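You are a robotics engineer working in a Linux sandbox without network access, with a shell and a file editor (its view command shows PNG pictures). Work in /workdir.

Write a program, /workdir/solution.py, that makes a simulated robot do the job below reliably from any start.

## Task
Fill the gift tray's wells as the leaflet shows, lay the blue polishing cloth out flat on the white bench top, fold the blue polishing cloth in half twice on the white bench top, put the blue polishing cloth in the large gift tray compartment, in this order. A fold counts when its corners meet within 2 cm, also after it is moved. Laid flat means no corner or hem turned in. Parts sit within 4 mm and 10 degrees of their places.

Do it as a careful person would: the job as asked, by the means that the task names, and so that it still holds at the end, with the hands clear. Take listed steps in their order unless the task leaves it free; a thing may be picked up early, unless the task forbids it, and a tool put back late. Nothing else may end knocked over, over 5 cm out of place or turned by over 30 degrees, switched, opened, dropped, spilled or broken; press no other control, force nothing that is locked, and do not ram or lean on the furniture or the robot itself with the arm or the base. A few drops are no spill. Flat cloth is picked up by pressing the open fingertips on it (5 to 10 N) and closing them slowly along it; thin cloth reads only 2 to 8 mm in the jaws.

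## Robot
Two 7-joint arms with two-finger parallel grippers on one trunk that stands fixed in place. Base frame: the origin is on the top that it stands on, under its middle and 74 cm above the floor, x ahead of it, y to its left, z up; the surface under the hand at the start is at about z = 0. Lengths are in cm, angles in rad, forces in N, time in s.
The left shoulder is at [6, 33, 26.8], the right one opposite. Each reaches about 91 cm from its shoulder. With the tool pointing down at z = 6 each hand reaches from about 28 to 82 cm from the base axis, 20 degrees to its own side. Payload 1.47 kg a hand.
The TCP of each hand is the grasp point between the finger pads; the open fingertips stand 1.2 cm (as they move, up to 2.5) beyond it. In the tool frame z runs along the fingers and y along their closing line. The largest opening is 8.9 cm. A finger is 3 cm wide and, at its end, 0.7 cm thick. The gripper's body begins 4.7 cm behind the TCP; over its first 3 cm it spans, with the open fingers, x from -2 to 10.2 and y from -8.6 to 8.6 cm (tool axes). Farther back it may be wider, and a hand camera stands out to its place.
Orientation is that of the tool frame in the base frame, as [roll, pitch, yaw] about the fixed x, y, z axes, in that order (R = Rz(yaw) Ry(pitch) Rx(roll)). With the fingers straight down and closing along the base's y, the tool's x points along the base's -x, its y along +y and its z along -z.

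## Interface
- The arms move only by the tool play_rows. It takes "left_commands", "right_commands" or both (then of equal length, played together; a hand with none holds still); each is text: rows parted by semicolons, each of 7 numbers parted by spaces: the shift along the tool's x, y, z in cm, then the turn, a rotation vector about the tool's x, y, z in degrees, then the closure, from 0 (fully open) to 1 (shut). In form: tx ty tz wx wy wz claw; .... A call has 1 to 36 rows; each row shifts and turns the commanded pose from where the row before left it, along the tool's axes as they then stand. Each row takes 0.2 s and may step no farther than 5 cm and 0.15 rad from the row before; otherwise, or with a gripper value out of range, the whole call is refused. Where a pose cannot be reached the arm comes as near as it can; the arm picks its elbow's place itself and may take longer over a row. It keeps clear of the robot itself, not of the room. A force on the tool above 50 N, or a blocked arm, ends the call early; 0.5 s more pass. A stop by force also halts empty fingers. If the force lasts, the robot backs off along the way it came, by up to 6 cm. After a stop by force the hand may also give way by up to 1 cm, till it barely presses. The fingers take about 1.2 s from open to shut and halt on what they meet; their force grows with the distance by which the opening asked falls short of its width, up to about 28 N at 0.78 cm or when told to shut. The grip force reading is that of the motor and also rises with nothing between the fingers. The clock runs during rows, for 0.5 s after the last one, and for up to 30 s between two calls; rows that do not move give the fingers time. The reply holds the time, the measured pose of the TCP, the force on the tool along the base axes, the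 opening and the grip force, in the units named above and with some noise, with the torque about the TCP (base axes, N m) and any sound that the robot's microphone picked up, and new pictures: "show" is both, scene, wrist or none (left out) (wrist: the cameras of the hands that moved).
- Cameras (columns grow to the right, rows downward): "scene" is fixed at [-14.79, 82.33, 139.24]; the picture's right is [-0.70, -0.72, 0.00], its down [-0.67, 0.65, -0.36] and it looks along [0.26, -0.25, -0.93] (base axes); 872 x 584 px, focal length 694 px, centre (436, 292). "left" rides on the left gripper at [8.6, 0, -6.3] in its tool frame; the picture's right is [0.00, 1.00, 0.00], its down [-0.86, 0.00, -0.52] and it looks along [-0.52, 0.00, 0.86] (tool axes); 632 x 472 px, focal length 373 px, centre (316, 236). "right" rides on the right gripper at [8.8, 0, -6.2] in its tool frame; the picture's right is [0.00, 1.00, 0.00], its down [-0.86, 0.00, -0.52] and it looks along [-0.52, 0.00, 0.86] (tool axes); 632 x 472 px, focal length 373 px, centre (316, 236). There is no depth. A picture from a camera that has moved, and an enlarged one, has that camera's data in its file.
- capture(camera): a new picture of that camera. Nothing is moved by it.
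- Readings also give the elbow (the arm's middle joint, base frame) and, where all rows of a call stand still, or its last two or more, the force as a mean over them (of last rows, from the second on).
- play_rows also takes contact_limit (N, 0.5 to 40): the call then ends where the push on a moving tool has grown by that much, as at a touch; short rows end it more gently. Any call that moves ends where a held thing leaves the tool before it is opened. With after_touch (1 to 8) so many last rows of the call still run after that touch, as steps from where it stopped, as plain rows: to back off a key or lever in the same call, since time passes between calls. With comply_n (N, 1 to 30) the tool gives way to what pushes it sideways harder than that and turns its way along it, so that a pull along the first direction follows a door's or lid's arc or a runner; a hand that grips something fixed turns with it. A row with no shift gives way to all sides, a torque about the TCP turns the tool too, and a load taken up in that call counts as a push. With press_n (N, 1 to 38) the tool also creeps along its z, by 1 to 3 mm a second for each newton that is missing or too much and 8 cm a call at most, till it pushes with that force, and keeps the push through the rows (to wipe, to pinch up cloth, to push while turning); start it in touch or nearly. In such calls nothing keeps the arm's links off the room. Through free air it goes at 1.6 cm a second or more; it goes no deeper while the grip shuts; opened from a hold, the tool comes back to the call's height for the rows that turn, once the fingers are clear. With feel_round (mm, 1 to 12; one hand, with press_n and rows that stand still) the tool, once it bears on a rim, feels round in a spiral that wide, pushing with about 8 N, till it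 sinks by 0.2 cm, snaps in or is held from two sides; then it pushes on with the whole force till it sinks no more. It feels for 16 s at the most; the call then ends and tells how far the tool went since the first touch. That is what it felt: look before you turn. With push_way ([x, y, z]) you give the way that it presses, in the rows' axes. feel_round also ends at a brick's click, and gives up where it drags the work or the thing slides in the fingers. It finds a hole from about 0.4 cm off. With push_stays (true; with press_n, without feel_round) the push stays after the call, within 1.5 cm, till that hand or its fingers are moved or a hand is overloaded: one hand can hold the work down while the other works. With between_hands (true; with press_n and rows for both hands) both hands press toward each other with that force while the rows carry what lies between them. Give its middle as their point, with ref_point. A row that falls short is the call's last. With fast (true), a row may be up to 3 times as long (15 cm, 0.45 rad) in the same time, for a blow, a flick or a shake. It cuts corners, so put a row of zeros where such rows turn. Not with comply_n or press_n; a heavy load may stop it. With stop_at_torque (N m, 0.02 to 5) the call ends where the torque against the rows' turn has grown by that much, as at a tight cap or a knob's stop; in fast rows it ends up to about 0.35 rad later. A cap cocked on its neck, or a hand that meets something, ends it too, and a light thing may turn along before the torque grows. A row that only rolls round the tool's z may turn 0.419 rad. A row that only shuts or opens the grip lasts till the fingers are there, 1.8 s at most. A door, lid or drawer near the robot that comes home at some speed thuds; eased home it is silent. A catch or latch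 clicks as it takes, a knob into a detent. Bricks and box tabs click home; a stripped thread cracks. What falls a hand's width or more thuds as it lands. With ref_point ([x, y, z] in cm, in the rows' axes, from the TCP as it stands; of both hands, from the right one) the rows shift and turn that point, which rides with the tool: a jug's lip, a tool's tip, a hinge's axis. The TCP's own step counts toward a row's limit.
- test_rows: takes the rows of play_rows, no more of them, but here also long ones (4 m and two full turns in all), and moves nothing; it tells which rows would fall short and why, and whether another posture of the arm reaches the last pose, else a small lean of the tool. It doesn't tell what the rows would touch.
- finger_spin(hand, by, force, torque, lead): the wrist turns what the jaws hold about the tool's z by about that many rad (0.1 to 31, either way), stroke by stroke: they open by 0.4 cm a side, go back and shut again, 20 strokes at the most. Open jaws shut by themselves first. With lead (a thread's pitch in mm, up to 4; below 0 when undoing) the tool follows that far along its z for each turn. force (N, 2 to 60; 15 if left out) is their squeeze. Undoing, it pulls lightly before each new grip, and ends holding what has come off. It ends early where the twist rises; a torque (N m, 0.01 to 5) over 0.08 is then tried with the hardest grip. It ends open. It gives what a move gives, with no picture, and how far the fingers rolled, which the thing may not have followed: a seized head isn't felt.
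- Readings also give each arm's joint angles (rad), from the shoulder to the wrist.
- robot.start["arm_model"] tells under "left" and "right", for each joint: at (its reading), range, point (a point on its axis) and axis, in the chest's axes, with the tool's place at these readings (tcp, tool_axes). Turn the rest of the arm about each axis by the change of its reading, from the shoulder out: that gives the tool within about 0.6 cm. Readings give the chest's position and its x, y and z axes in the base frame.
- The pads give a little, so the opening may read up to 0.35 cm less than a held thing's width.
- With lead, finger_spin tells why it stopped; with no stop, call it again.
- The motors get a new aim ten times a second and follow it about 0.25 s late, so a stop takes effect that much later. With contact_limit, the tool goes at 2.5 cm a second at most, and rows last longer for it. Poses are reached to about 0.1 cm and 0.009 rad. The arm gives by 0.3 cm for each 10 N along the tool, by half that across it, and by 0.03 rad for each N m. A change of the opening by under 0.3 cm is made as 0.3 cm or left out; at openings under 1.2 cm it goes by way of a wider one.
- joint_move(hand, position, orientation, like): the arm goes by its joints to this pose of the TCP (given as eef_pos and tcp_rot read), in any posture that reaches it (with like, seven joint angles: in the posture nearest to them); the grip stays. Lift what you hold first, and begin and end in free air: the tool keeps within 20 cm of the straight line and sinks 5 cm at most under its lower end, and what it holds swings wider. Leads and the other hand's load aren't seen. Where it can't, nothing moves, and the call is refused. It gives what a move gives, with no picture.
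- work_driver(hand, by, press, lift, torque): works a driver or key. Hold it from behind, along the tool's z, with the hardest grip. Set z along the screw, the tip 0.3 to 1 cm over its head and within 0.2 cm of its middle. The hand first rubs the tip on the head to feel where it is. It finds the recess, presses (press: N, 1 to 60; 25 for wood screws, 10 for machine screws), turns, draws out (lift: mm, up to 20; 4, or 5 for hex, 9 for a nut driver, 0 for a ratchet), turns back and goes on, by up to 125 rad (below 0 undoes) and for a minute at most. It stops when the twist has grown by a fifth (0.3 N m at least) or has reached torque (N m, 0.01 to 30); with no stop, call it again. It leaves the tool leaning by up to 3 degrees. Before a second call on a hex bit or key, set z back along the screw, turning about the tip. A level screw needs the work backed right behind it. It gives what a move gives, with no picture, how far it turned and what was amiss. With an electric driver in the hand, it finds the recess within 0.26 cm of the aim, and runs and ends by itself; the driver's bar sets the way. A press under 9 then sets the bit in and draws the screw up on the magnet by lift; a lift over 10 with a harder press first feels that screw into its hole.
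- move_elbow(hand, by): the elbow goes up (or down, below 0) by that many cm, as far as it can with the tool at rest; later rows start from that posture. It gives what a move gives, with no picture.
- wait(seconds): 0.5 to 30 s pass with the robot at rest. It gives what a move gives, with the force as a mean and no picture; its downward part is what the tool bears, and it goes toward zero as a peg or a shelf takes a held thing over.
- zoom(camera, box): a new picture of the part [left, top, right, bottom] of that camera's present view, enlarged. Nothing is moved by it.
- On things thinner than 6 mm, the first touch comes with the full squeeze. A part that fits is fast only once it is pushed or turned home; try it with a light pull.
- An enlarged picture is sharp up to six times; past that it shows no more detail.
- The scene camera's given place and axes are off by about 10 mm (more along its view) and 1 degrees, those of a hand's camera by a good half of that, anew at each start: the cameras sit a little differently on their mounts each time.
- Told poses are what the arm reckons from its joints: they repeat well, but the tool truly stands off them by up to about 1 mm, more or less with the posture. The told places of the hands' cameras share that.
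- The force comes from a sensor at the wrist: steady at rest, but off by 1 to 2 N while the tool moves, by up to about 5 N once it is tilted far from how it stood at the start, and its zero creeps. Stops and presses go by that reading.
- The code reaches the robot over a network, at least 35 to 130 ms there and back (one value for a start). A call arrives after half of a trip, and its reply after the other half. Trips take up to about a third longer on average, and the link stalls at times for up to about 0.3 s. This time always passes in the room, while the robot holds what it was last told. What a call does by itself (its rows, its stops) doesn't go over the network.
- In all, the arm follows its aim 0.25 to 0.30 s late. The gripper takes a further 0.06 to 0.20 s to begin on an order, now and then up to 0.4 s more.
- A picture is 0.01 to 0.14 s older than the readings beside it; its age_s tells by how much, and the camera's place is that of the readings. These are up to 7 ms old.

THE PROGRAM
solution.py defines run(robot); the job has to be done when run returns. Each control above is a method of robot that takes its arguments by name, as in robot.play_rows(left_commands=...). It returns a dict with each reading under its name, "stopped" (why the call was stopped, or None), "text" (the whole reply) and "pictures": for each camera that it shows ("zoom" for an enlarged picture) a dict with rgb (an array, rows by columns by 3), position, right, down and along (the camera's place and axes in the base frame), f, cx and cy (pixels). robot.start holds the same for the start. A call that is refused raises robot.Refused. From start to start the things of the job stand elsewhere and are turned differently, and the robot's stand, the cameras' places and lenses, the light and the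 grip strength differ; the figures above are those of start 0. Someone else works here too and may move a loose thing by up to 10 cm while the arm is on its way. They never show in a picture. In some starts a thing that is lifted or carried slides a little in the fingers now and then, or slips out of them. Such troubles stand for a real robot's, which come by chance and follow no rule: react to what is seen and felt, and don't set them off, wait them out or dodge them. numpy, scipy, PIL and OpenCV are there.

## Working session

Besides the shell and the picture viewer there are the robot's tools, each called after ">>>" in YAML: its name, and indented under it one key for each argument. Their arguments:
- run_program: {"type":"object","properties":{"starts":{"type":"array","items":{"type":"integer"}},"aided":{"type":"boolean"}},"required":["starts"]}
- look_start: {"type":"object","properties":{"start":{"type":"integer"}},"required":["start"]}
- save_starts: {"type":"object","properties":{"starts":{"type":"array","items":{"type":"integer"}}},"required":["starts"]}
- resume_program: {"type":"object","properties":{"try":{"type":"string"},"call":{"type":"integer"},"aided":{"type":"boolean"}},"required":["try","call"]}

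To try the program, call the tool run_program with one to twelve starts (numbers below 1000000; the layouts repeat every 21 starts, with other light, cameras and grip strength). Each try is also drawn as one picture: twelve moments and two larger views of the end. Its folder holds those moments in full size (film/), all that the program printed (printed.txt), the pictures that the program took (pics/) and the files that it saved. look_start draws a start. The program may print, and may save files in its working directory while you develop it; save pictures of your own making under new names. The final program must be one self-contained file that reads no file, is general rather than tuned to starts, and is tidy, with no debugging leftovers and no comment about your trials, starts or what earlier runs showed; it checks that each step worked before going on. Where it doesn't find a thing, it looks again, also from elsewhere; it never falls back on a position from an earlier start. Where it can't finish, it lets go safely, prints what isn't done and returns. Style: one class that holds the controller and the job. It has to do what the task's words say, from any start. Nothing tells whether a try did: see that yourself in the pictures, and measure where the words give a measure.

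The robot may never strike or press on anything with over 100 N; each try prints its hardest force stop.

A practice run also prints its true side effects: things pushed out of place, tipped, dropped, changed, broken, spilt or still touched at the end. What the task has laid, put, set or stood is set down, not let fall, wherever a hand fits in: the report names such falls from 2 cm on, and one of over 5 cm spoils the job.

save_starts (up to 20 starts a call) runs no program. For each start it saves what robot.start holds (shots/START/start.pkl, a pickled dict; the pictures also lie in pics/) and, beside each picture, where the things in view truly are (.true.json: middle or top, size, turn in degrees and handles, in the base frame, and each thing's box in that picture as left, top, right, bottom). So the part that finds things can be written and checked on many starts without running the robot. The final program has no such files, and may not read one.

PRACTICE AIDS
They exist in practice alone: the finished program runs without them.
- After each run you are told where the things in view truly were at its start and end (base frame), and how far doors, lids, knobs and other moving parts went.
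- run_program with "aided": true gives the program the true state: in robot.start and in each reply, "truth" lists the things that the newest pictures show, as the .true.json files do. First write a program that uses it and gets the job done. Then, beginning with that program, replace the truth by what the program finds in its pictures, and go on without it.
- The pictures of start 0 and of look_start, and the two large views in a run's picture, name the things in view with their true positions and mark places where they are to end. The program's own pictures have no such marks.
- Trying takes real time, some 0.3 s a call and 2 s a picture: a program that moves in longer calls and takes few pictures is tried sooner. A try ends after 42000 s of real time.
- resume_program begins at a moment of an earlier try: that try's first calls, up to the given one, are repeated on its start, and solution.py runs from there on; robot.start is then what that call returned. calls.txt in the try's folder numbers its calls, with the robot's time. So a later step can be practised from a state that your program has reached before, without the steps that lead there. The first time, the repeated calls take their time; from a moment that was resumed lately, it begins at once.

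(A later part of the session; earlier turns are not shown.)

```bash
cd /workdir && cat src/20_vis.py src/40_look.py
```

```text
def contrast(a, b):
    """How far one colour channel outweighs another, damped in the dark."""
    return (a - b) / np.maximum(a + b + 8, 40)


def camera_of(view, mount):
    """A hand camera's origin, axes and focal length, set right by how it sits on its mount."""
    axes = view.axes @ Rotation.from_rotvec(mount[3:6], degrees=True).as_matrix()
    return view.origin + view.axes @ mount[:3], axes, view.focal * (1 + mount[6] / 100)


def to_pixels(view, points):
    origin, axes, focal = camera_of(view, view.mount)
    local = (points - origin) @ axes
    return view.centre + focal * local[..., :2] / np.maximum(local[..., 2:], 0.1)


def to_level(view, pixels, z, mount=None):
    """Where the pixels' rays pass the height z, or each of several heights."""
    origin, axes, focal = camera_of(view, view.mount if mount is None else mount)
    rays = np.c_[(pixels - view.centre) / focal, np.ones(len(pixels))] @ axes.T
    slopes = rays[:, :2] / np.minimum(rays[:, 2:], -0.05)
    return origin[:2] + np.multiply.outer(z - origin[2], slopes)


def sample(view, image, points):
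    """The image's values at a two-dimensional array of points; 0 out of view."""
    pixels = to_pixels(view, points).astype(np.float32) - 0.5
    return cv2.remap(image.astype(np.float32), np.clip(pixels, -9, 9999), None, cv2.INTER_LINEAR)


def under(image, pixels):
    return image[pixels[..., 1].astype(int), pixels[..., 0].astype(int)]


def at_height(xy, z):
    return np.concatenate([xy, np.broadcast_to(z, np.shape(xy)[:-1])[..., None]], -1)


def resampled(polygon, count):
    """Evenly spaced points round a closed polygon."""
    ring = np.vstack([polygon, polygon[:1]])
    along = np.r_[0, np.cumsum(length(np.diff(ring, axis=0)))]
    marks = np.linspace(0, along[-1], count, endpoint=False)
    return np.stack([np.interp(marks, along, coordinate) for coordinate in ring.T], -1)


def outlines(view, strength, level, convex=False):
    """The outline, in pixels, of each patch that is stronger than the level and wholly in view."""
    fine = np.uint8(cv2.resize(strength, None, fx=3, fy=3) > level)
    for contour in cv2.findContours(fine, cv2.RETR_LIST, cv2.CHAIN_APPROX_NONE)[0]:
        inside = contour.min() > 3 and (contour < np.array(fine.shape[::-1]) - 4).all()
        if inside and cv2.contourArea(contour, oriented=True) < -400:
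            yield (resampled((cv2.convexHull(contour) if convex else contour)[:, 0], 48) + 0.5) / 3


def area(points):
    return cv2.contourArea(np.float32(points))


def robust_fit(errors, guess):
    """Least squares that stray points can't pull aside."""
    change = np.zeros(len(guess))
    for scale in (0.5, 0.08):
        fit = least_squares(lambda x: errors(guess + x), change, loss="cauchy", f_scale=scale, max_nfev=40)
        change = fit.x
    return SimpleNamespace(x=guess + change, fun=fit.fun)


def best_match(images, points, weights, low, high):
    """The [x, y, heading] at which a thing's weighted points best suit the views' images, and how well."""
    step = np.array([2.5, 2.5, 10.0])
    for _ in range(5):
        poses = np.stack(np.meshgrid(*map(np.arange, low, high + step / 2, step)), -1).reshape(-1, 3)
        flat = poses[:, None, :2] + points[:, :1] * toward(poses[:, 2:]) + points[:, 1:2] * toward(poses[:, 2:] + 90)
        seen = sum(sample(view, image, at_height(flat, points[:, 2])) for view, image in images)
        scores = np.clip(seen, -1, 1).reshape(len(poses), -1) @ weights.ravel() / abs(weights).sum()
        best, step = poses[scores.argmax()], step / 2
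        low, high = best - 3 * step, best + 3 * step
    return poses[scores > scores.max() - 1e-3].mean(0), scores.max()


def border(corners, shift):
    """Points along a polygon's sides, shifted outward."""
    ends = np.roll(corners, 1, 0)
    normals = unit(turned(ends - corners, 90))
    normals *= np.sign(((corners - corners.mean(0)) * normals).sum(1))[:, None]
    return (np.linspace(corners, ends, 8)[1:-1] + shift * normals).reshape(-1, 2)


def darkness(view):
    return np.where(view.light < 0.33, 1.0, -1.0) * view.clear


def find_leaflet(views):
    shifts = (-2.2, -0.7, 0.7, 2.2)
    face = np.vstack([border(drawing, shift) for shift in shifts for drawing in LEAFLET_DRAWINGS])
    points = face[:, :1] * [0, 1, 0] + face[:, 1:] * LEAFLET_SLOPE
    weights = np.repeat(-np.sign(shifts), len(points) // len(shifts))
    pose, score = best_match([(view, darkness(view)) for view in views], points, weights, [28, 30, -30], [56, 95, 30])
    return pose if score > 0.5 else None


def find_tray(views):
    """Roughly where the tray is: a dark oblong on the white top, red at the compartment's end."""
    shifts = (-2.5, -0.8, 1.2, 3.0)
    flat = np.vstack([border(TRAY_HALF * [[1, 1], [1, -1], [-1, -1], [-1, 1]], shift) for shift in shifts])
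    dark = np.repeat(-np.sign(shifts), len(flat) // len(shifts))
    weights = np.c_[dark, (dark > 0) * np.sign(3.0 - flat[:, 0]) / 2]
    images = [(view, np.dstack([darkness(view), np.sign(view.red - 0.15) * view.clear])) for view in views]
    pose, score = best_match(images, at_height(flat, FOAM_TOP), weights, [8, 40, -90], [45, 95, 90])
    return pose if score > 0.5 else None


def well_sightings(views, tray, wells):
    """Pair the red floors that the views show with the wells of a tray that lies about there."""
    sightings = []
    for view in views:
        for pixels in outlines(view, view.red, 0.11):
            inside = (pixels + pixels.mean(0)) / 2
            if np.median(under(view.red, inside)) > 0.42 or np.median(under(view.yellow, inside)) > 0.08:
                continue
            light = under(view.light * view.clear, pixels)
            local = turned(to_level(view, pixels, 1.0) - tray[:2], -tray[2])
            for well in wells:
                if length(local.mean(0) - well.xy) < 2.8 and 1.3 < area(local) / well.half ** 2 < 4.2:
                    sightings.append((view, well, pixels[light > 0.55 * np.percentile(light, 85)]))
    return sightings


def well_errors(sightings, tray, mount=None):
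    """How far each sighted outline lies from its well's rim or, where that hides nothing, its foot."""
    errors = []
    for view, well, pixels in sightings:
        local = turned(to_level(view, pixels, np.array([TRAY_FLOOR, FOAM_TOP]), mount) - tray[:2], -tray[2]) - well.xy
        errors.append((abs(local).max(-1) if well.kind == "brooch" else length(local)).max(0) - well.half)
    return np.concatenate(errors)


def part_colour(view, kind):
    """How strongly each pixel has this part's colour, and the strength at which the part begins."""
    if kind in ("brooch", "pot"):
        return view.red - np.maximum(view.yellow, -3 * view.yellow), 0.26
    if kind == "phial":
        return np.minimum(view.blue, 4 * (view.red - view.yellow) + 0.12), 0.14
    return np.minimum(view.yellow, 4 * view.red + 0.15), 0.18


def part_errors(view, part, pixels, xy, floor):
    """How far an outline lies from that of an upright part.

    Its foot, where the colour fades, counts less; over the dark tray the colour bleeds outward.
    """
    bleed = (floor > 0) * 1.7 * length(view.origin - [*xy, 2.0]) / view.focal

    def distance(profile):
        levels = np.linspace(*profile, 12)
        gaps = length(to_level(view, pixels, floor + levels[:, 0]) - xy) - levels[:, 1:]
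        return gaps.min(0), levels[gaps.argmin(0), 0]

    errors, z = distance(np.add(part.profile, [0, bleed]))
    errors = errors * np.where((z < 1.0) & (errors < 0), 0.3, 1.0)
    if part.cap:
        cap = distance(part.cap)[0]
        errors = np.where(abs(cap) < abs(errors), cap, errors)
    return errors


def stands_out(view, kind, pixels):
    """Whether a patch is more than a shade within cloth or lining of a like colour."""
    halo = np.clip(1.35 * pixels - 0.35 * pixels.mean(0), 0, 2 * view.centre - 1)
    return np.median(under({"brooch": view.red, "phial": view.blue}.get(kind, view.yellow), halo)) < 0.13


def brooch_heading(view, xy, floor):
    """The heading at which all four sides of a square meet edges of the brooch's top."""
    angles = np.arange(0.0, 360.0, 0.5)
    out, along = toward(angles)[:, None], toward(angles + 90)[:, None] * np.linspace(-1.5, 1.5, 16)[:, None]
    shades = np.array([sample(view, view.light, at_height(xy + radius * out + along, floor + 2.1)).mean(1)
                       for radius in np.arange(1.55, 2.1, 0.04)])
    edges = np.sqrt(abs(shades[2:] - shades[:-2]).max(0))
    return angles[edges.reshape(4, -1).sum(0).argmax()]


def top_view(view, image, middle, half, z, cell=0.2):
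    """The image as seen from straight above at the height z, and the place of each of its cells."""
    marks = np.arange(-half, half, cell)
    places = middle + np.dstack(np.meshgrid(marks, marks))
    return sample(view, image, at_height(places, z)), places


def largest_patch(mask):
    count, labels, stats, _ = cv2.connectedComponentsWithStats(np.uint8(mask))
    return np.uint8(labels == 1 + stats[1:, cv2.CC_STAT_AREA].argmax()) if count > 1 else np.uint8(mask)


def heap_cylinders(view, mask, height):
    """Upright cylinders that cover a heap of cloth, which rises from its edges."""
    above, places = top_view(view, mask, view.origin[:2], 45, 1.0, 0.5)
    heap = largest_patch(cv2.morphologyEx(np.uint8(above > 0.5), cv2.MORPH_OPEN, np.ones((3, 3))))
    depth = 0.5 * cv2.distanceTransform(heap, cv2.DIST_L2, 3)[::4, ::4]
    if (depth > 0).sum() < 12:
        return []
    return [[*xy, 1.2, height * min(1.0, 0.1 + inward / 5)] for xy, inward in zip(places[::4, ::4][depth > 0], depth[depth > 0])]


def cloth_cells(view):
    """Cell by cell of the bench: 1 where the view shows blue, -1 where it shows none, else 0."""
    return top_view(view, np.sign(view.blue - 0.15) * view.clear, [30.0, 42.0], 54, 0.3, 0.12)


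def shape_of(mask, places):
    """A patch of cloth as it lies: its outline, its area and points all over it."""
    contour = max(cv2.findContours(mask, cv2.RETR_EXTERNAL, cv2.CHAIN_APPROX_NONE)[0], key=len)
    outline, points = under(places, contour[:, 0]), places[mask > 0]
    return SimpleNamespace(outline=outline, points=points, middle=points.mean(0), area=area(outline))


def tip_of(cloth, reach):
    """The outline's point of greatest reach, and the heading from there into the cloth."""
    xy = cloth.outline[reach.argmax()]
    near = cloth.points[length(cloth.points - xy) < 5.0]
    return SimpleNamespace(xy=xy, inward=heading(near.mean(0) - xy))


def corners_of(cloth, about=LANE[2]):
    """The cloth's four outermost tips: far left, far right, near right, near left."""
    turn = about + wrap(cv2.minAreaRect(np.float32(cloth.outline))[2] - about, 90)
    return [tip_of(cloth, cloth.outline @ toward(turn + angle)) for angle in (45, -45, -135, 135)]

    # ------------------------------------------------------------------ seeing

    def view_of(self, hand, picture):
        """A picture's camera, its colour contrasts and the pixels that the fingers leave clear."""
        image = cv2.GaussianBlur(picture["rgb"].astype(np.float32), (0, 0), 0.8)
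        grey = image.min(2)
        white = self.white.setdefault(hand, np.median(image[grey > np.percentile(grey, 60)], 0))
        r, g, b = (image * white.mean() / white).transpose(2, 0, 1)
        view = SimpleNamespace(
            origin=np.array(picture["position"]), axes=np.array([picture[key] for key in ("right", "down", "along")]).T,
            focal=picture["f"], centre=np.array([picture["cx"], picture["cy"]]), mount=self.mount[hand],
            red=contrast(r, g), yellow=contrast(g, b), blue=contrast(b, r), light=g / np.percentile(grey, 85))
        pose, half, tip = self.pose(hand), self.width(hand) / 2, fingertip(self.width(hand))
        fingers = np.zeros(grey.shape, np.uint8)
        for side in (-1, 1):
            box = [[x, side * (half + y), tip - z] for x in (-1.7, 1.7) for y, z in [(-0.3, -0.3), (1.2, -0.3), (-0.3, 7), (3.5, 6)]]
            corners = to_pixels(view, pose[:3] + box @ axes_of(pose).T)
            cv2.fillConvexPoly(fingers, cv2.convexHull(corners.astype(np.int32)), 1)
        view.clear = fingers == 0
        return view

    def look(self, hand):
        self.rest()
        return self.view_of(hand, self.robot.capture(camera=hand)["pictures"][hand])

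    def calibrate(self, views):
        """Find how the left camera sits on its mount, and the tray, from the wells seen from all sides."""
        sightings = well_sightings(views, self.tray, WELLS)
        if len({id(view) for view, _, _ in sightings}) < 4:
            return False
        fit = robust_fit(lambda x: np.r_[well_errors(sightings, x[:3], x[3:]), 0.05 * x[3:]], np.r_[self.tray, np.zeros(7)])
        if np.percentile(abs(fit.fun), 80) > 0.1:
            return False
        self.tray, self.mount[LEFT][:] = fit.x[:3], fit.x[3:]
        return True

    def track_tray(self, view, well):
        """Set the tray's place right by an empty well. Tells whether that was seen about where it should be."""
        sightings = well_sightings([view], self.tray, [well])
        if not sightings:
            return False
        fit = robust_fit(lambda xy: well_errors(sightings, np.r_[xy, self.tray[2]]), self.tray[:2])
        if np.percentile(abs(fit.fun), 80) > 0.1 or length(fit.x - self.tray[:2]) > 1.5:
            return False
        self.tray[:2] = fit.x
        return True

    def floor_at(self, xy):
        """The height that a part at this place stands on."""
        local = turned(xy - self.tray[:2], -self.tray[2])
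        return TRAY_FLOOR if (abs(local) < TRAY_HALF).all() else 0.0

    def parts_in(self, view, kinds=PARTS, floor=None):
        """The upright parts that a view shows, on the bench or the tray unless their floor is given."""
        found = []
        for kind in kinds:
            shape = PARTS[kind]
            for pixels in outlines(view, *part_colour(view, kind), convex=not shape.cap):
                flat = to_level(view, pixels, 2.2 + (floor or 0.0))
                xy = flat.mean(0)
                sight = np.linspace([*xy, 2.2 + (floor or 0.0)], view.origin, 30)
                on_bench = xy[0] > FRONT_EDGE_X and self.room_distance(sight).min() > 0.3
                if not (on_bench and 0.12 < area(flat) / shape.width ** 2 < 2.0 and stands_out(view, kind, pixels)):
                    continue
                z = self.floor_at(xy) if floor is None else floor
                fit = robust_fit(lambda place: part_errors(view, shape, pixels, place, z), xy)
                error = np.percentile(abs(fit.fun), 75)
                if error < 0.13 + 0.001 * length(sight[0] - view.origin):
                    turn = brooch_heading(view, fit.x, z) if kind == "brooch" else None
                    found.append(SimpleNamespace(kind=kind, xy=fit.x, floor=z, turn=turn))
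        return found

    def take_stock(self, view):
        """Note the parts in view as seated or loose. Gives the loose ones."""
        fresh = []
        for part in self.parts_in(view):
            seats = {index for index, well in enumerate(WELLS)
                     if well.kind == part.kind and length(self.on_tray(well.xy) - part.xy) < 0.45}
            self.filled |= seats
            if not seats:
                fresh.append(part)
        self.loose = fresh + [old for old in self.loose if all(length(old.xy - new.xy) > 2.0 for new in fresh)]
        return fresh
```

```bash
cd /workdir && cat src/50_parts.py; cat dev/dbg.py dev/e28.py dev/e27.py dev/st.py
```

```text
    # ------------------------------------------------------------------ filling the wells

    def look_from(self, hand, poses, opening=OPEN):
        """Views from those of the poses that are free."""
        for pose in poses:
            if self.margin({hand: [pose, pose]}) > 0.5:
                self.travel(hand, pose, opening)
                yield self.look(hand)

    def best_way(self, hand, ways, width, ignore=(), costs=0.0, least=-0.3):
        """Of several ways, one that has room and needs little turning of the wrist."""
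        margins = np.array([self.margin({hand: way}, width, ignore) for way in ways])
        turns = np.array([abs(way[0][3] - self.pose(hand)[3]) + 10 * length(way[0][4:]) for way in ways])
        best = np.argmax(np.minimum(margins, 1.2) - turns / 800 - costs)
        if margins[best] < least:
            raise RuntimeError(f"no room for the {hand} hand")
        return ways[best]

    def survey(self, nudge=(0.0, 0.0), opening=OPEN):
        """Look over the bench, and find the leaflet, the tray and the cloth."""
        poses = [shifted(np.array(pose, float), nudge) for pose in SURVEY_POSES]
        views = list(self.look_from(LEFT, poses, opening))
        leaflet, tray = find_leaflet(views), find_tray(views)
        self.leaflet = self.leaflet if leaflet is None else leaflet
        if tray is not None and (self.tray is None or length((tray - self.tray) * [1, 1, 0.2]) > 1.5):
            self.tray = tray
        self.clutter["cloth"] = max((heap_cylinders(view, view.blue > 0.15, 6.5) for view in views), key=len)
        return views

    def find_bearings(self):
        """Learn where everything stands, and how the left camera sits."""
        self.go_home(RIGHT)
        view = self.look(RIGHT)
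        self.clutter["laundry"] = heap_cylinders(view, view.yellow > 0.2, 12.0)
        for nudge in NUDGES:
            views = self.survey(nudge)
            if self.tray is None or self.leaflet is None:
                continue
            wells = self.on_tray([9.6, 0.0])
            sides = [pose_at(wells + 1.5 * toward(yaw), z, yaw) for yaw, z in [(0, 10), (-90, 13), (-250, 13), (-180, 10)]]
            views += self.look_from(LEFT, sides)
            if self.calibrate(views):
                for view in views:
                    self.take_stock(view)
                return
        raise RuntimeError("the tray and its leaflet weren't found")

    def seek(self, kind):
        """A loose part of this kind; where none is known, look for it anew, from other places each time."""
        for nudge in [None, *NUDGES]:
            if nudge is not None:
                views = self.survey(nudge)
                self.loose = []
                for view in views:
                    self.take_stock(view)
            for part in self.loose:
                if part.kind == kind:
                    return part
        raise RuntimeError(f"no upright {kind} was found")

    def yaws_for(self, xy, turn):
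        """The yaws at which the left hand can take a round part, or a square one with this heading."""
        yaws = np.arange(0, 360, 15) if turn is None else turn + np.arange(0, 360, 90)
        return [self.unwound(LEFT, pose_at(xy, 0, yaw))[3] for yaw in yaws]

    def way_onto(self, part, opening):
        """From where the camera sees the part well, down to the grasp; askew only where there is no other room."""
        shape = PARTS[part.kind]

        def way(yaw, beyond, lean, last):
            return [tip_pose(part.xy + ahead * toward(yaw), part.floor + GRASP_HEIGHT + up, yaw, np.multiply(share, lean), shape.width)
                    for ahead, up, share in [(beyond, CARRY_LIFT, 1), (0, CARRY_LIFT, 1), (0, 1.5, max(last, 0.7)), (0, 0, last)]]

        yaws, outward = self.yaws_for(part.xy, part.turn), unit(part.xy - SHOULDER[LEFT][:2])
        square = [way(yaw, beyond, lean, 0) for yaw in yaws
                  for beyond, lean in [(2, (0, 0)), (0, (0, -8)), (0, (-12, 5)), (0, (-25, 5))]]
        if part.turn is not None:
            yaws = yaws + self.yaws_for(part.xy, part.turn - 18) + self.yaws_for(part.xy, part.turn + 18)
        askew = [way(yaw, 0, lean, 0.7) for yaw in yaws for lean in (16 * outward, -16 * outward)]
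        costs = np.repeat([0.0, 1.1], [len(square), len(askew)])
        return self.best_way(LEFT, square + askew, opening, ["tray"] * (part.floor > 0), costs)

    def held_place(self, view, hold):
        """How far ahead of the fingers' middle the held part is, by its near edge; None if that isn't seen."""
        pose, shape = self.pose(LEFT), PARTS[hold.kind]
        z, radius = (shape.cap or shape.profile)[0]
        ahead = np.arange(-1.0, 1.0, 0.01)
        strip = pose[:2] + turned(np.dstack(np.meshgrid(ahead - radius, np.linspace(-0.2, 0.2, 9))), pose[3])
        colour, level = part_colour(view, hold.kind)
        shade = sample(view, np.clip(colour / level, 0.5, 1.2), at_height(strip, pose[2] - hold.drop + z)).mean(0)
        rise = np.convolve(np.gradient(shade), np.bartlett(21), "same") * (-1 if shape.cap else 1)
        return ahead[rise.argmax()] if rise.max() > 0.15 else None

    def approach(self, kind, opening):
        """Go above a part of this kind and see it from there. Gives the part and the way down, if it is still there."""
        known = self.seek(kind)
        self.loose = [part for part in self.loose if part is not known]
        way = np.array(self.way_onto(known, opening))
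        self.travel(LEFT, way[0], opening)
        for part in self.take_stock(self.look(LEFT)):
            turn = wrap(part.turn - known.turn, 90) if part.kind == kind == "brooch" else 0.0
            if part.kind == kind and length(part.xy - known.xy) < 0.6 and abs(turn) < 6:
                return part, way[1:] + pose_at(part.xy - known.xy, 0, turn)
        return None, None

    def pick_up(self, kind):
        """Grip a part of this kind and lift it. Gives how it is held, or None if that didn't work."""
        width = PARTS[kind].width
        part, way = self.approach(kind, width + 1.5)
        if part is None:
            return None
        self.move(LEFT, way[0])
        if not self.play({LEFT: self.steps(way, 0.5, 4)}, contact_limit=4):
            self.move(LEFT, way[-1])
            self.grip(LEFT, width - 0.9, 3)
            view, pose = self.look(LEFT), self.pose(LEFT)
            hold = SimpleNamespace(kind=kind, drop=pose[2] - part.floor, ahead=(part.xy - pose[:2]) @ toward(pose[3]),
                                   turn=None if part.turn is None else pose[3] - wrap(part.turn - self.tray[2], 90))
            hold.seen = self.held_place(view, hold)
            hold.square = (length(pose[4:]) < 2 and self.width(LEFT) < width + 0.1
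                           and hold.seen is not None and abs(hold.seen - hold.ahead) < 0.6)
            if self.width(LEFT) > width - 0.5:
                self.loose = [other for other in self.loose if other is not part]
                self.load[LEFT] = [[7, *(width / 2 - 0.5) * toward(angle), hold.drop - 0.5, 0.5] for angle in range(0, 360, 60)]
                if not self.play({LEFT: self.steps(way[::-1], 1.5, 5)}):
                    return hold
        self.load[LEFT] = []
        self.grip(LEFT, width + 1.5)
        self.move(LEFT, way[0], step=1.5)
        return None

    def carry(self, goal):
        """Travel with a part in the left hand. Tells whether it is still there."""
        width = self.width(LEFT)
        stopped = self.play({LEFT: self.steps([self.pose(LEFT), *self.route(LEFT, goal, width)], 3.0)})
        return not stopped and self.width(LEFT) > width - 0.4

    def lower(self, hand, z, force, step=0.2):
        """Go down to the height z. Tells whether the hand touched something on the way."""
        pose = self.pose(hand)
        return self.play({hand: self.steps([pose, raised(pose, z)], step)}, contact_limit=force)

    def let_go(self, hold):
        self.load[LEFT] = []
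        self.grip(LEFT, PARTS[hold.kind].width + 0.5)
        self.move(LEFT, raised(self.pose(LEFT), max(self.pose(LEFT)[2], hold.drop + CARRY_LIFT + 0.5)), step=1.5)

    def set_aside(self, hold):
        """Stand a badly held part in the empty compartment, to take it anew from there."""
        place = self.on_tray(COMPARTMENT + [2.0, 0.0])
        if self.carry(self.unwound(LEFT, pose_at(place, hold.drop + CARRY_LIFT, self.pose(LEFT)[3]))):
            self.lower(LEFT, hold.drop + TRAY_FLOOR - 0.2, 3, 0.3)

    def insert(self, well, hold):
        """Lower the held part into its well, feeling for the opening if it meets the rim."""
        yaw, seat = self.pose(LEFT)[3], hold.drop + TRAY_FLOOR
        if hold.turn is not None:
            yaw += wrap(self.tray[2] - yaw, 90)
        for miss in [(0, 0), *(0.13 * toward(np.array([0, 180, 60, 240, 120, 300])))]:
            over = pose_at(self.on_tray(well.xy) + turned(np.subtract(miss, [hold.ahead, 0]), yaw), hold.drop + FOAM_TOP + 0.4, yaw)
            self.move(LEFT, raised(over, max(over[2], self.pose(LEFT)[2])), over, step=1.2)
            self.move(LEFT, over)
            self.lower(LEFT, seat - 0.3, 2.5, 0.12)
            if self.pose(LEFT)[2] < seat + 0.6:
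                if self.pose(LEFT)[2] > seat + 0.15:
                    self.lower(LEFT, seat - 0.1, 5, 0.1)
                return True
            self.move(LEFT, over)
        self.move(LEFT, raised(over, hold.drop + CARRY_LIFT))
        return False

    def has_slid(self, view, hold):
        place = self.held_place(view, hold)
        return place is None or abs(place - hold.seen) > 0.2

    def deliver(self, well, hold):
        """Carry the held part to its well and seat it, or else set it down safely."""
        for _ in range(3 if hold.square else 0):
            xy = self.on_tray(well.xy)
            yaws = self.yaws_for(xy, None if hold.turn is None else self.tray[2])
            ways = [[pose_at(xy + ahead * toward(yaw), hold.drop + up, yaw)
                     for ahead, up in [(2.5, CARRY_LIFT), (0, CARRY_LIFT), (0, TRAY_FLOOR)]] for yaw in yaws]
            twists = 0 if hold.turn is None else abs(wrap(np.array(yaws) - hold.turn))
            lookout = self.best_way(LEFT, ways, self.width(LEFT) + 0.6, ["tray"], twists / 300)[0]
            if not self.carry(lookout):
                break
            view = self.look(LEFT)
            if self.track_tray(view, well):
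                if not self.has_slid(view, hold) and self.insert(well, hold):
                    self.let_go(hold)
                    self.move(LEFT, raised(lookout, 11.0))
                    return
                break
            self.survey(opening=None)
        if self.width(LEFT) > PARTS[hold.kind].width - 0.6:
            self.set_aside(hold)
        self.let_go(hold)

    def fill_wells(self):
        for index, well in enumerate(WELLS):
            for _ in range(8):
                self.go_home(LEFT)
                hold = self.pick_up(well.kind)
                if hold:
                    self.deliver(well, hold)
                    self.take_stock(self.look(LEFT))
                if index in self.filled:
                    break
            else:
                raise RuntimeError(f"the {well.kind} couldn't be seated")


import pickle as _pk, time as _tm, sys as _sys, traceback as _tb
np.set_printoptions(precision=2, suppress=True, linewidth=200)
_log = open('log.txt', 'w')
def LOG(*a): print(*a, file=_log, flush=True)
class Spy:
    def __init__(s, robot):
        s.r = robot; s.start = robot.start; s.Refused = robot.Refused; s.n = 0; s.st = dict(robot.start); s.truth = robot.start.get('truth'); s.t0 = _tm.time(); s.job = None
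    def __getattr__(s, name):
        f = getattr(s.r, name)
        def call(**k):
            who = '>'.join(x.name for x in _tb.extract_stack()[-7:-1] if x.name not in ('g', 'play', 'follow', 'run', '<module>', 'main', '_run_module_as_main', '_run_code', '<lambda>', '<listcomp>'))
            r = f(**k); s.n += 1
            s.truth = r.get('truth', s.truth)
            if name in ('capture', 'zoom'):
                pic = list(r['pictures'].values())[0]
                _pk.dump({**{a: b for a, b in pic.items() if a != 'rgb'}, 'cam': k['camera'], 'truth': s.truth, 'who': who, 'job': {a: b for a, b in vars(s.job).items() if a not in ('robot', 'now')} if s.job else None,
                          'png': cv2.imencode('.png', pic['rgb'])[1], 'st': {a: b for a, b in s.st.items() if a not in ('pictures', 'truth')}}, open(f'c{s.n:03d}.pkl', 'wb'))
                LOG(f'#{s.n} cap {k["camera"]} {who}')
                if 'see_cloth' in who: s.cloth()
            else:
                s.st.update(r)
                hands = [h for h in ('left', 'right') if h+'_commands' in k or k.get('hand') == h]
                for h in hands:
                    LOG(f"#{s.n} [{_tm.time()-s.t0:.0f}s t={s.st['t']:.0f}] {who} {h[0]} {pose_of(s.st[h+'_eef_pos'], Rotation.from_euler('xyz', s.st[h+'_tcp_rot']).as_matrix())} z={s.st[h+'_eef_pos'][2]} F={np.array(s.st[h+'_contact_force'])} M={np.array(s.st[h+'_moment'])*100} w={s.st[h+"_width"]},g={s.st[h+'_grip_force']} q3,7={s.st[h+'_joint angles'][2]:.1f},{s.st[h+'_joint angles'][6]:.1f}")
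                for l in r['text'].split('\n'):
                    if not l.startswith(('t:', 'left_', 'right_', 'chest', 'head pan', 'stops so', 'hardest', 'truth')) and 'joints allow' not in l and 'push on the' not in l and 'as much as was asked' not in l: LOG('    !!', l[:200])
            return r
        return call
    def things(s, name): return [t for t in s.truth or [] if name in t['name']]
    def cloth(s):
        for t in s.things('polishing cloth'): LOG('CLOTH', t['own_corners'], 'open', t['lies_open'], 'top', t['top_z']); return np.array(t['own_corners'])
def begin(robot):
    spy = Spy(robot); j = GiftPacker(spy); spy.job = j
    for h in SHOULDER:
        if robot.start[h+'_grip_force'] > 5: j.opening[h] = 0.0
    j.clutter['shirt'] = [(20, -8, 11, 11)]
    return spy, j
def trace(*names):
    def wrapm(name):
        f = getattr(GiftPacker, name)
        def g(*a, **k):
            r = f(*a, **k)
            def fmt(v):
                if isinstance(v, SimpleNamespace): return '{'+' '.join(f'{a}={fmt(b)}' for a, b in vars(v).items() if np.size(b) < 13)+'}'
                if isinstance(v, (list, tuple)): return '['+' '.join(map(fmt, v))+']'
                return f'{v:.2f}' if isinstance(v, (float, np.floating)) else str(v).replace('\n', '')
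            LOG('   =', name, fmt(r), a[0].tray if name in ('track_tray', 'calibrate') else '')
            return r
        setattr(GiftPacker, name, g)
    for n in names: wrapm(n)
def guarded(f):
    def run(robot):
        try: f(robot)
        except Exception as e: LOG('FAIL', _tb.format_exc()); print('FAIL', repr(e))
    return run
def snap(*names):
    def wrapm(name):
        f = getattr(GiftPacker, name)
        def g(j, hands, *a, **k):
            r = f(j, hands, *a, **k)
            for h in hands: j.robot.capture(camera=h)
            return r
        setattr(GiftPacker, name, g)
    for n in names: wrapm(n)
@guarded
def run(robot):
    s, j = resume(robot); trace('stretch', 'pinch'); snap('work_jaws'); j.go_home(LEFT)
    c = corners_of(j.see_cloth()); j.lay_anew(c[3], c[2], -1); j.stand_back()
    c = corners_of(j.see_cloth()); j.lay_anew(c[0], c[1], 1); j.stand_back()
    j.see_cloth()
@guarded
def run(robot):
    s, j = begin(robot); j.clutter = {}
    trace('held_place', 'pick_up', 'insert', 'track_tray', 'calibrate')
    j.find_bearings(); j.fill_wells(); j.go_home(LEFT)
    LOG('FILLED', j.filled)
import sys,glob,pickle
p=pickle.load(open(sorted(glob.glob(f'/workdir/runs/{sys.argv[1]}/c*.pkl'))[-1],'rb'))['job']
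open('/workdir/dev/state.py','w').write('STATE = _pk.loads(%r)\n'%pickle.dumps({k:p[k] for k in ('mount','white','tray','leaflet','clutter','filled')})+'''def resume(robot):
    s, j = begin(robot); vars(j).update(STATE); j.clutter.pop('cloth', None); return s, j
''')
```

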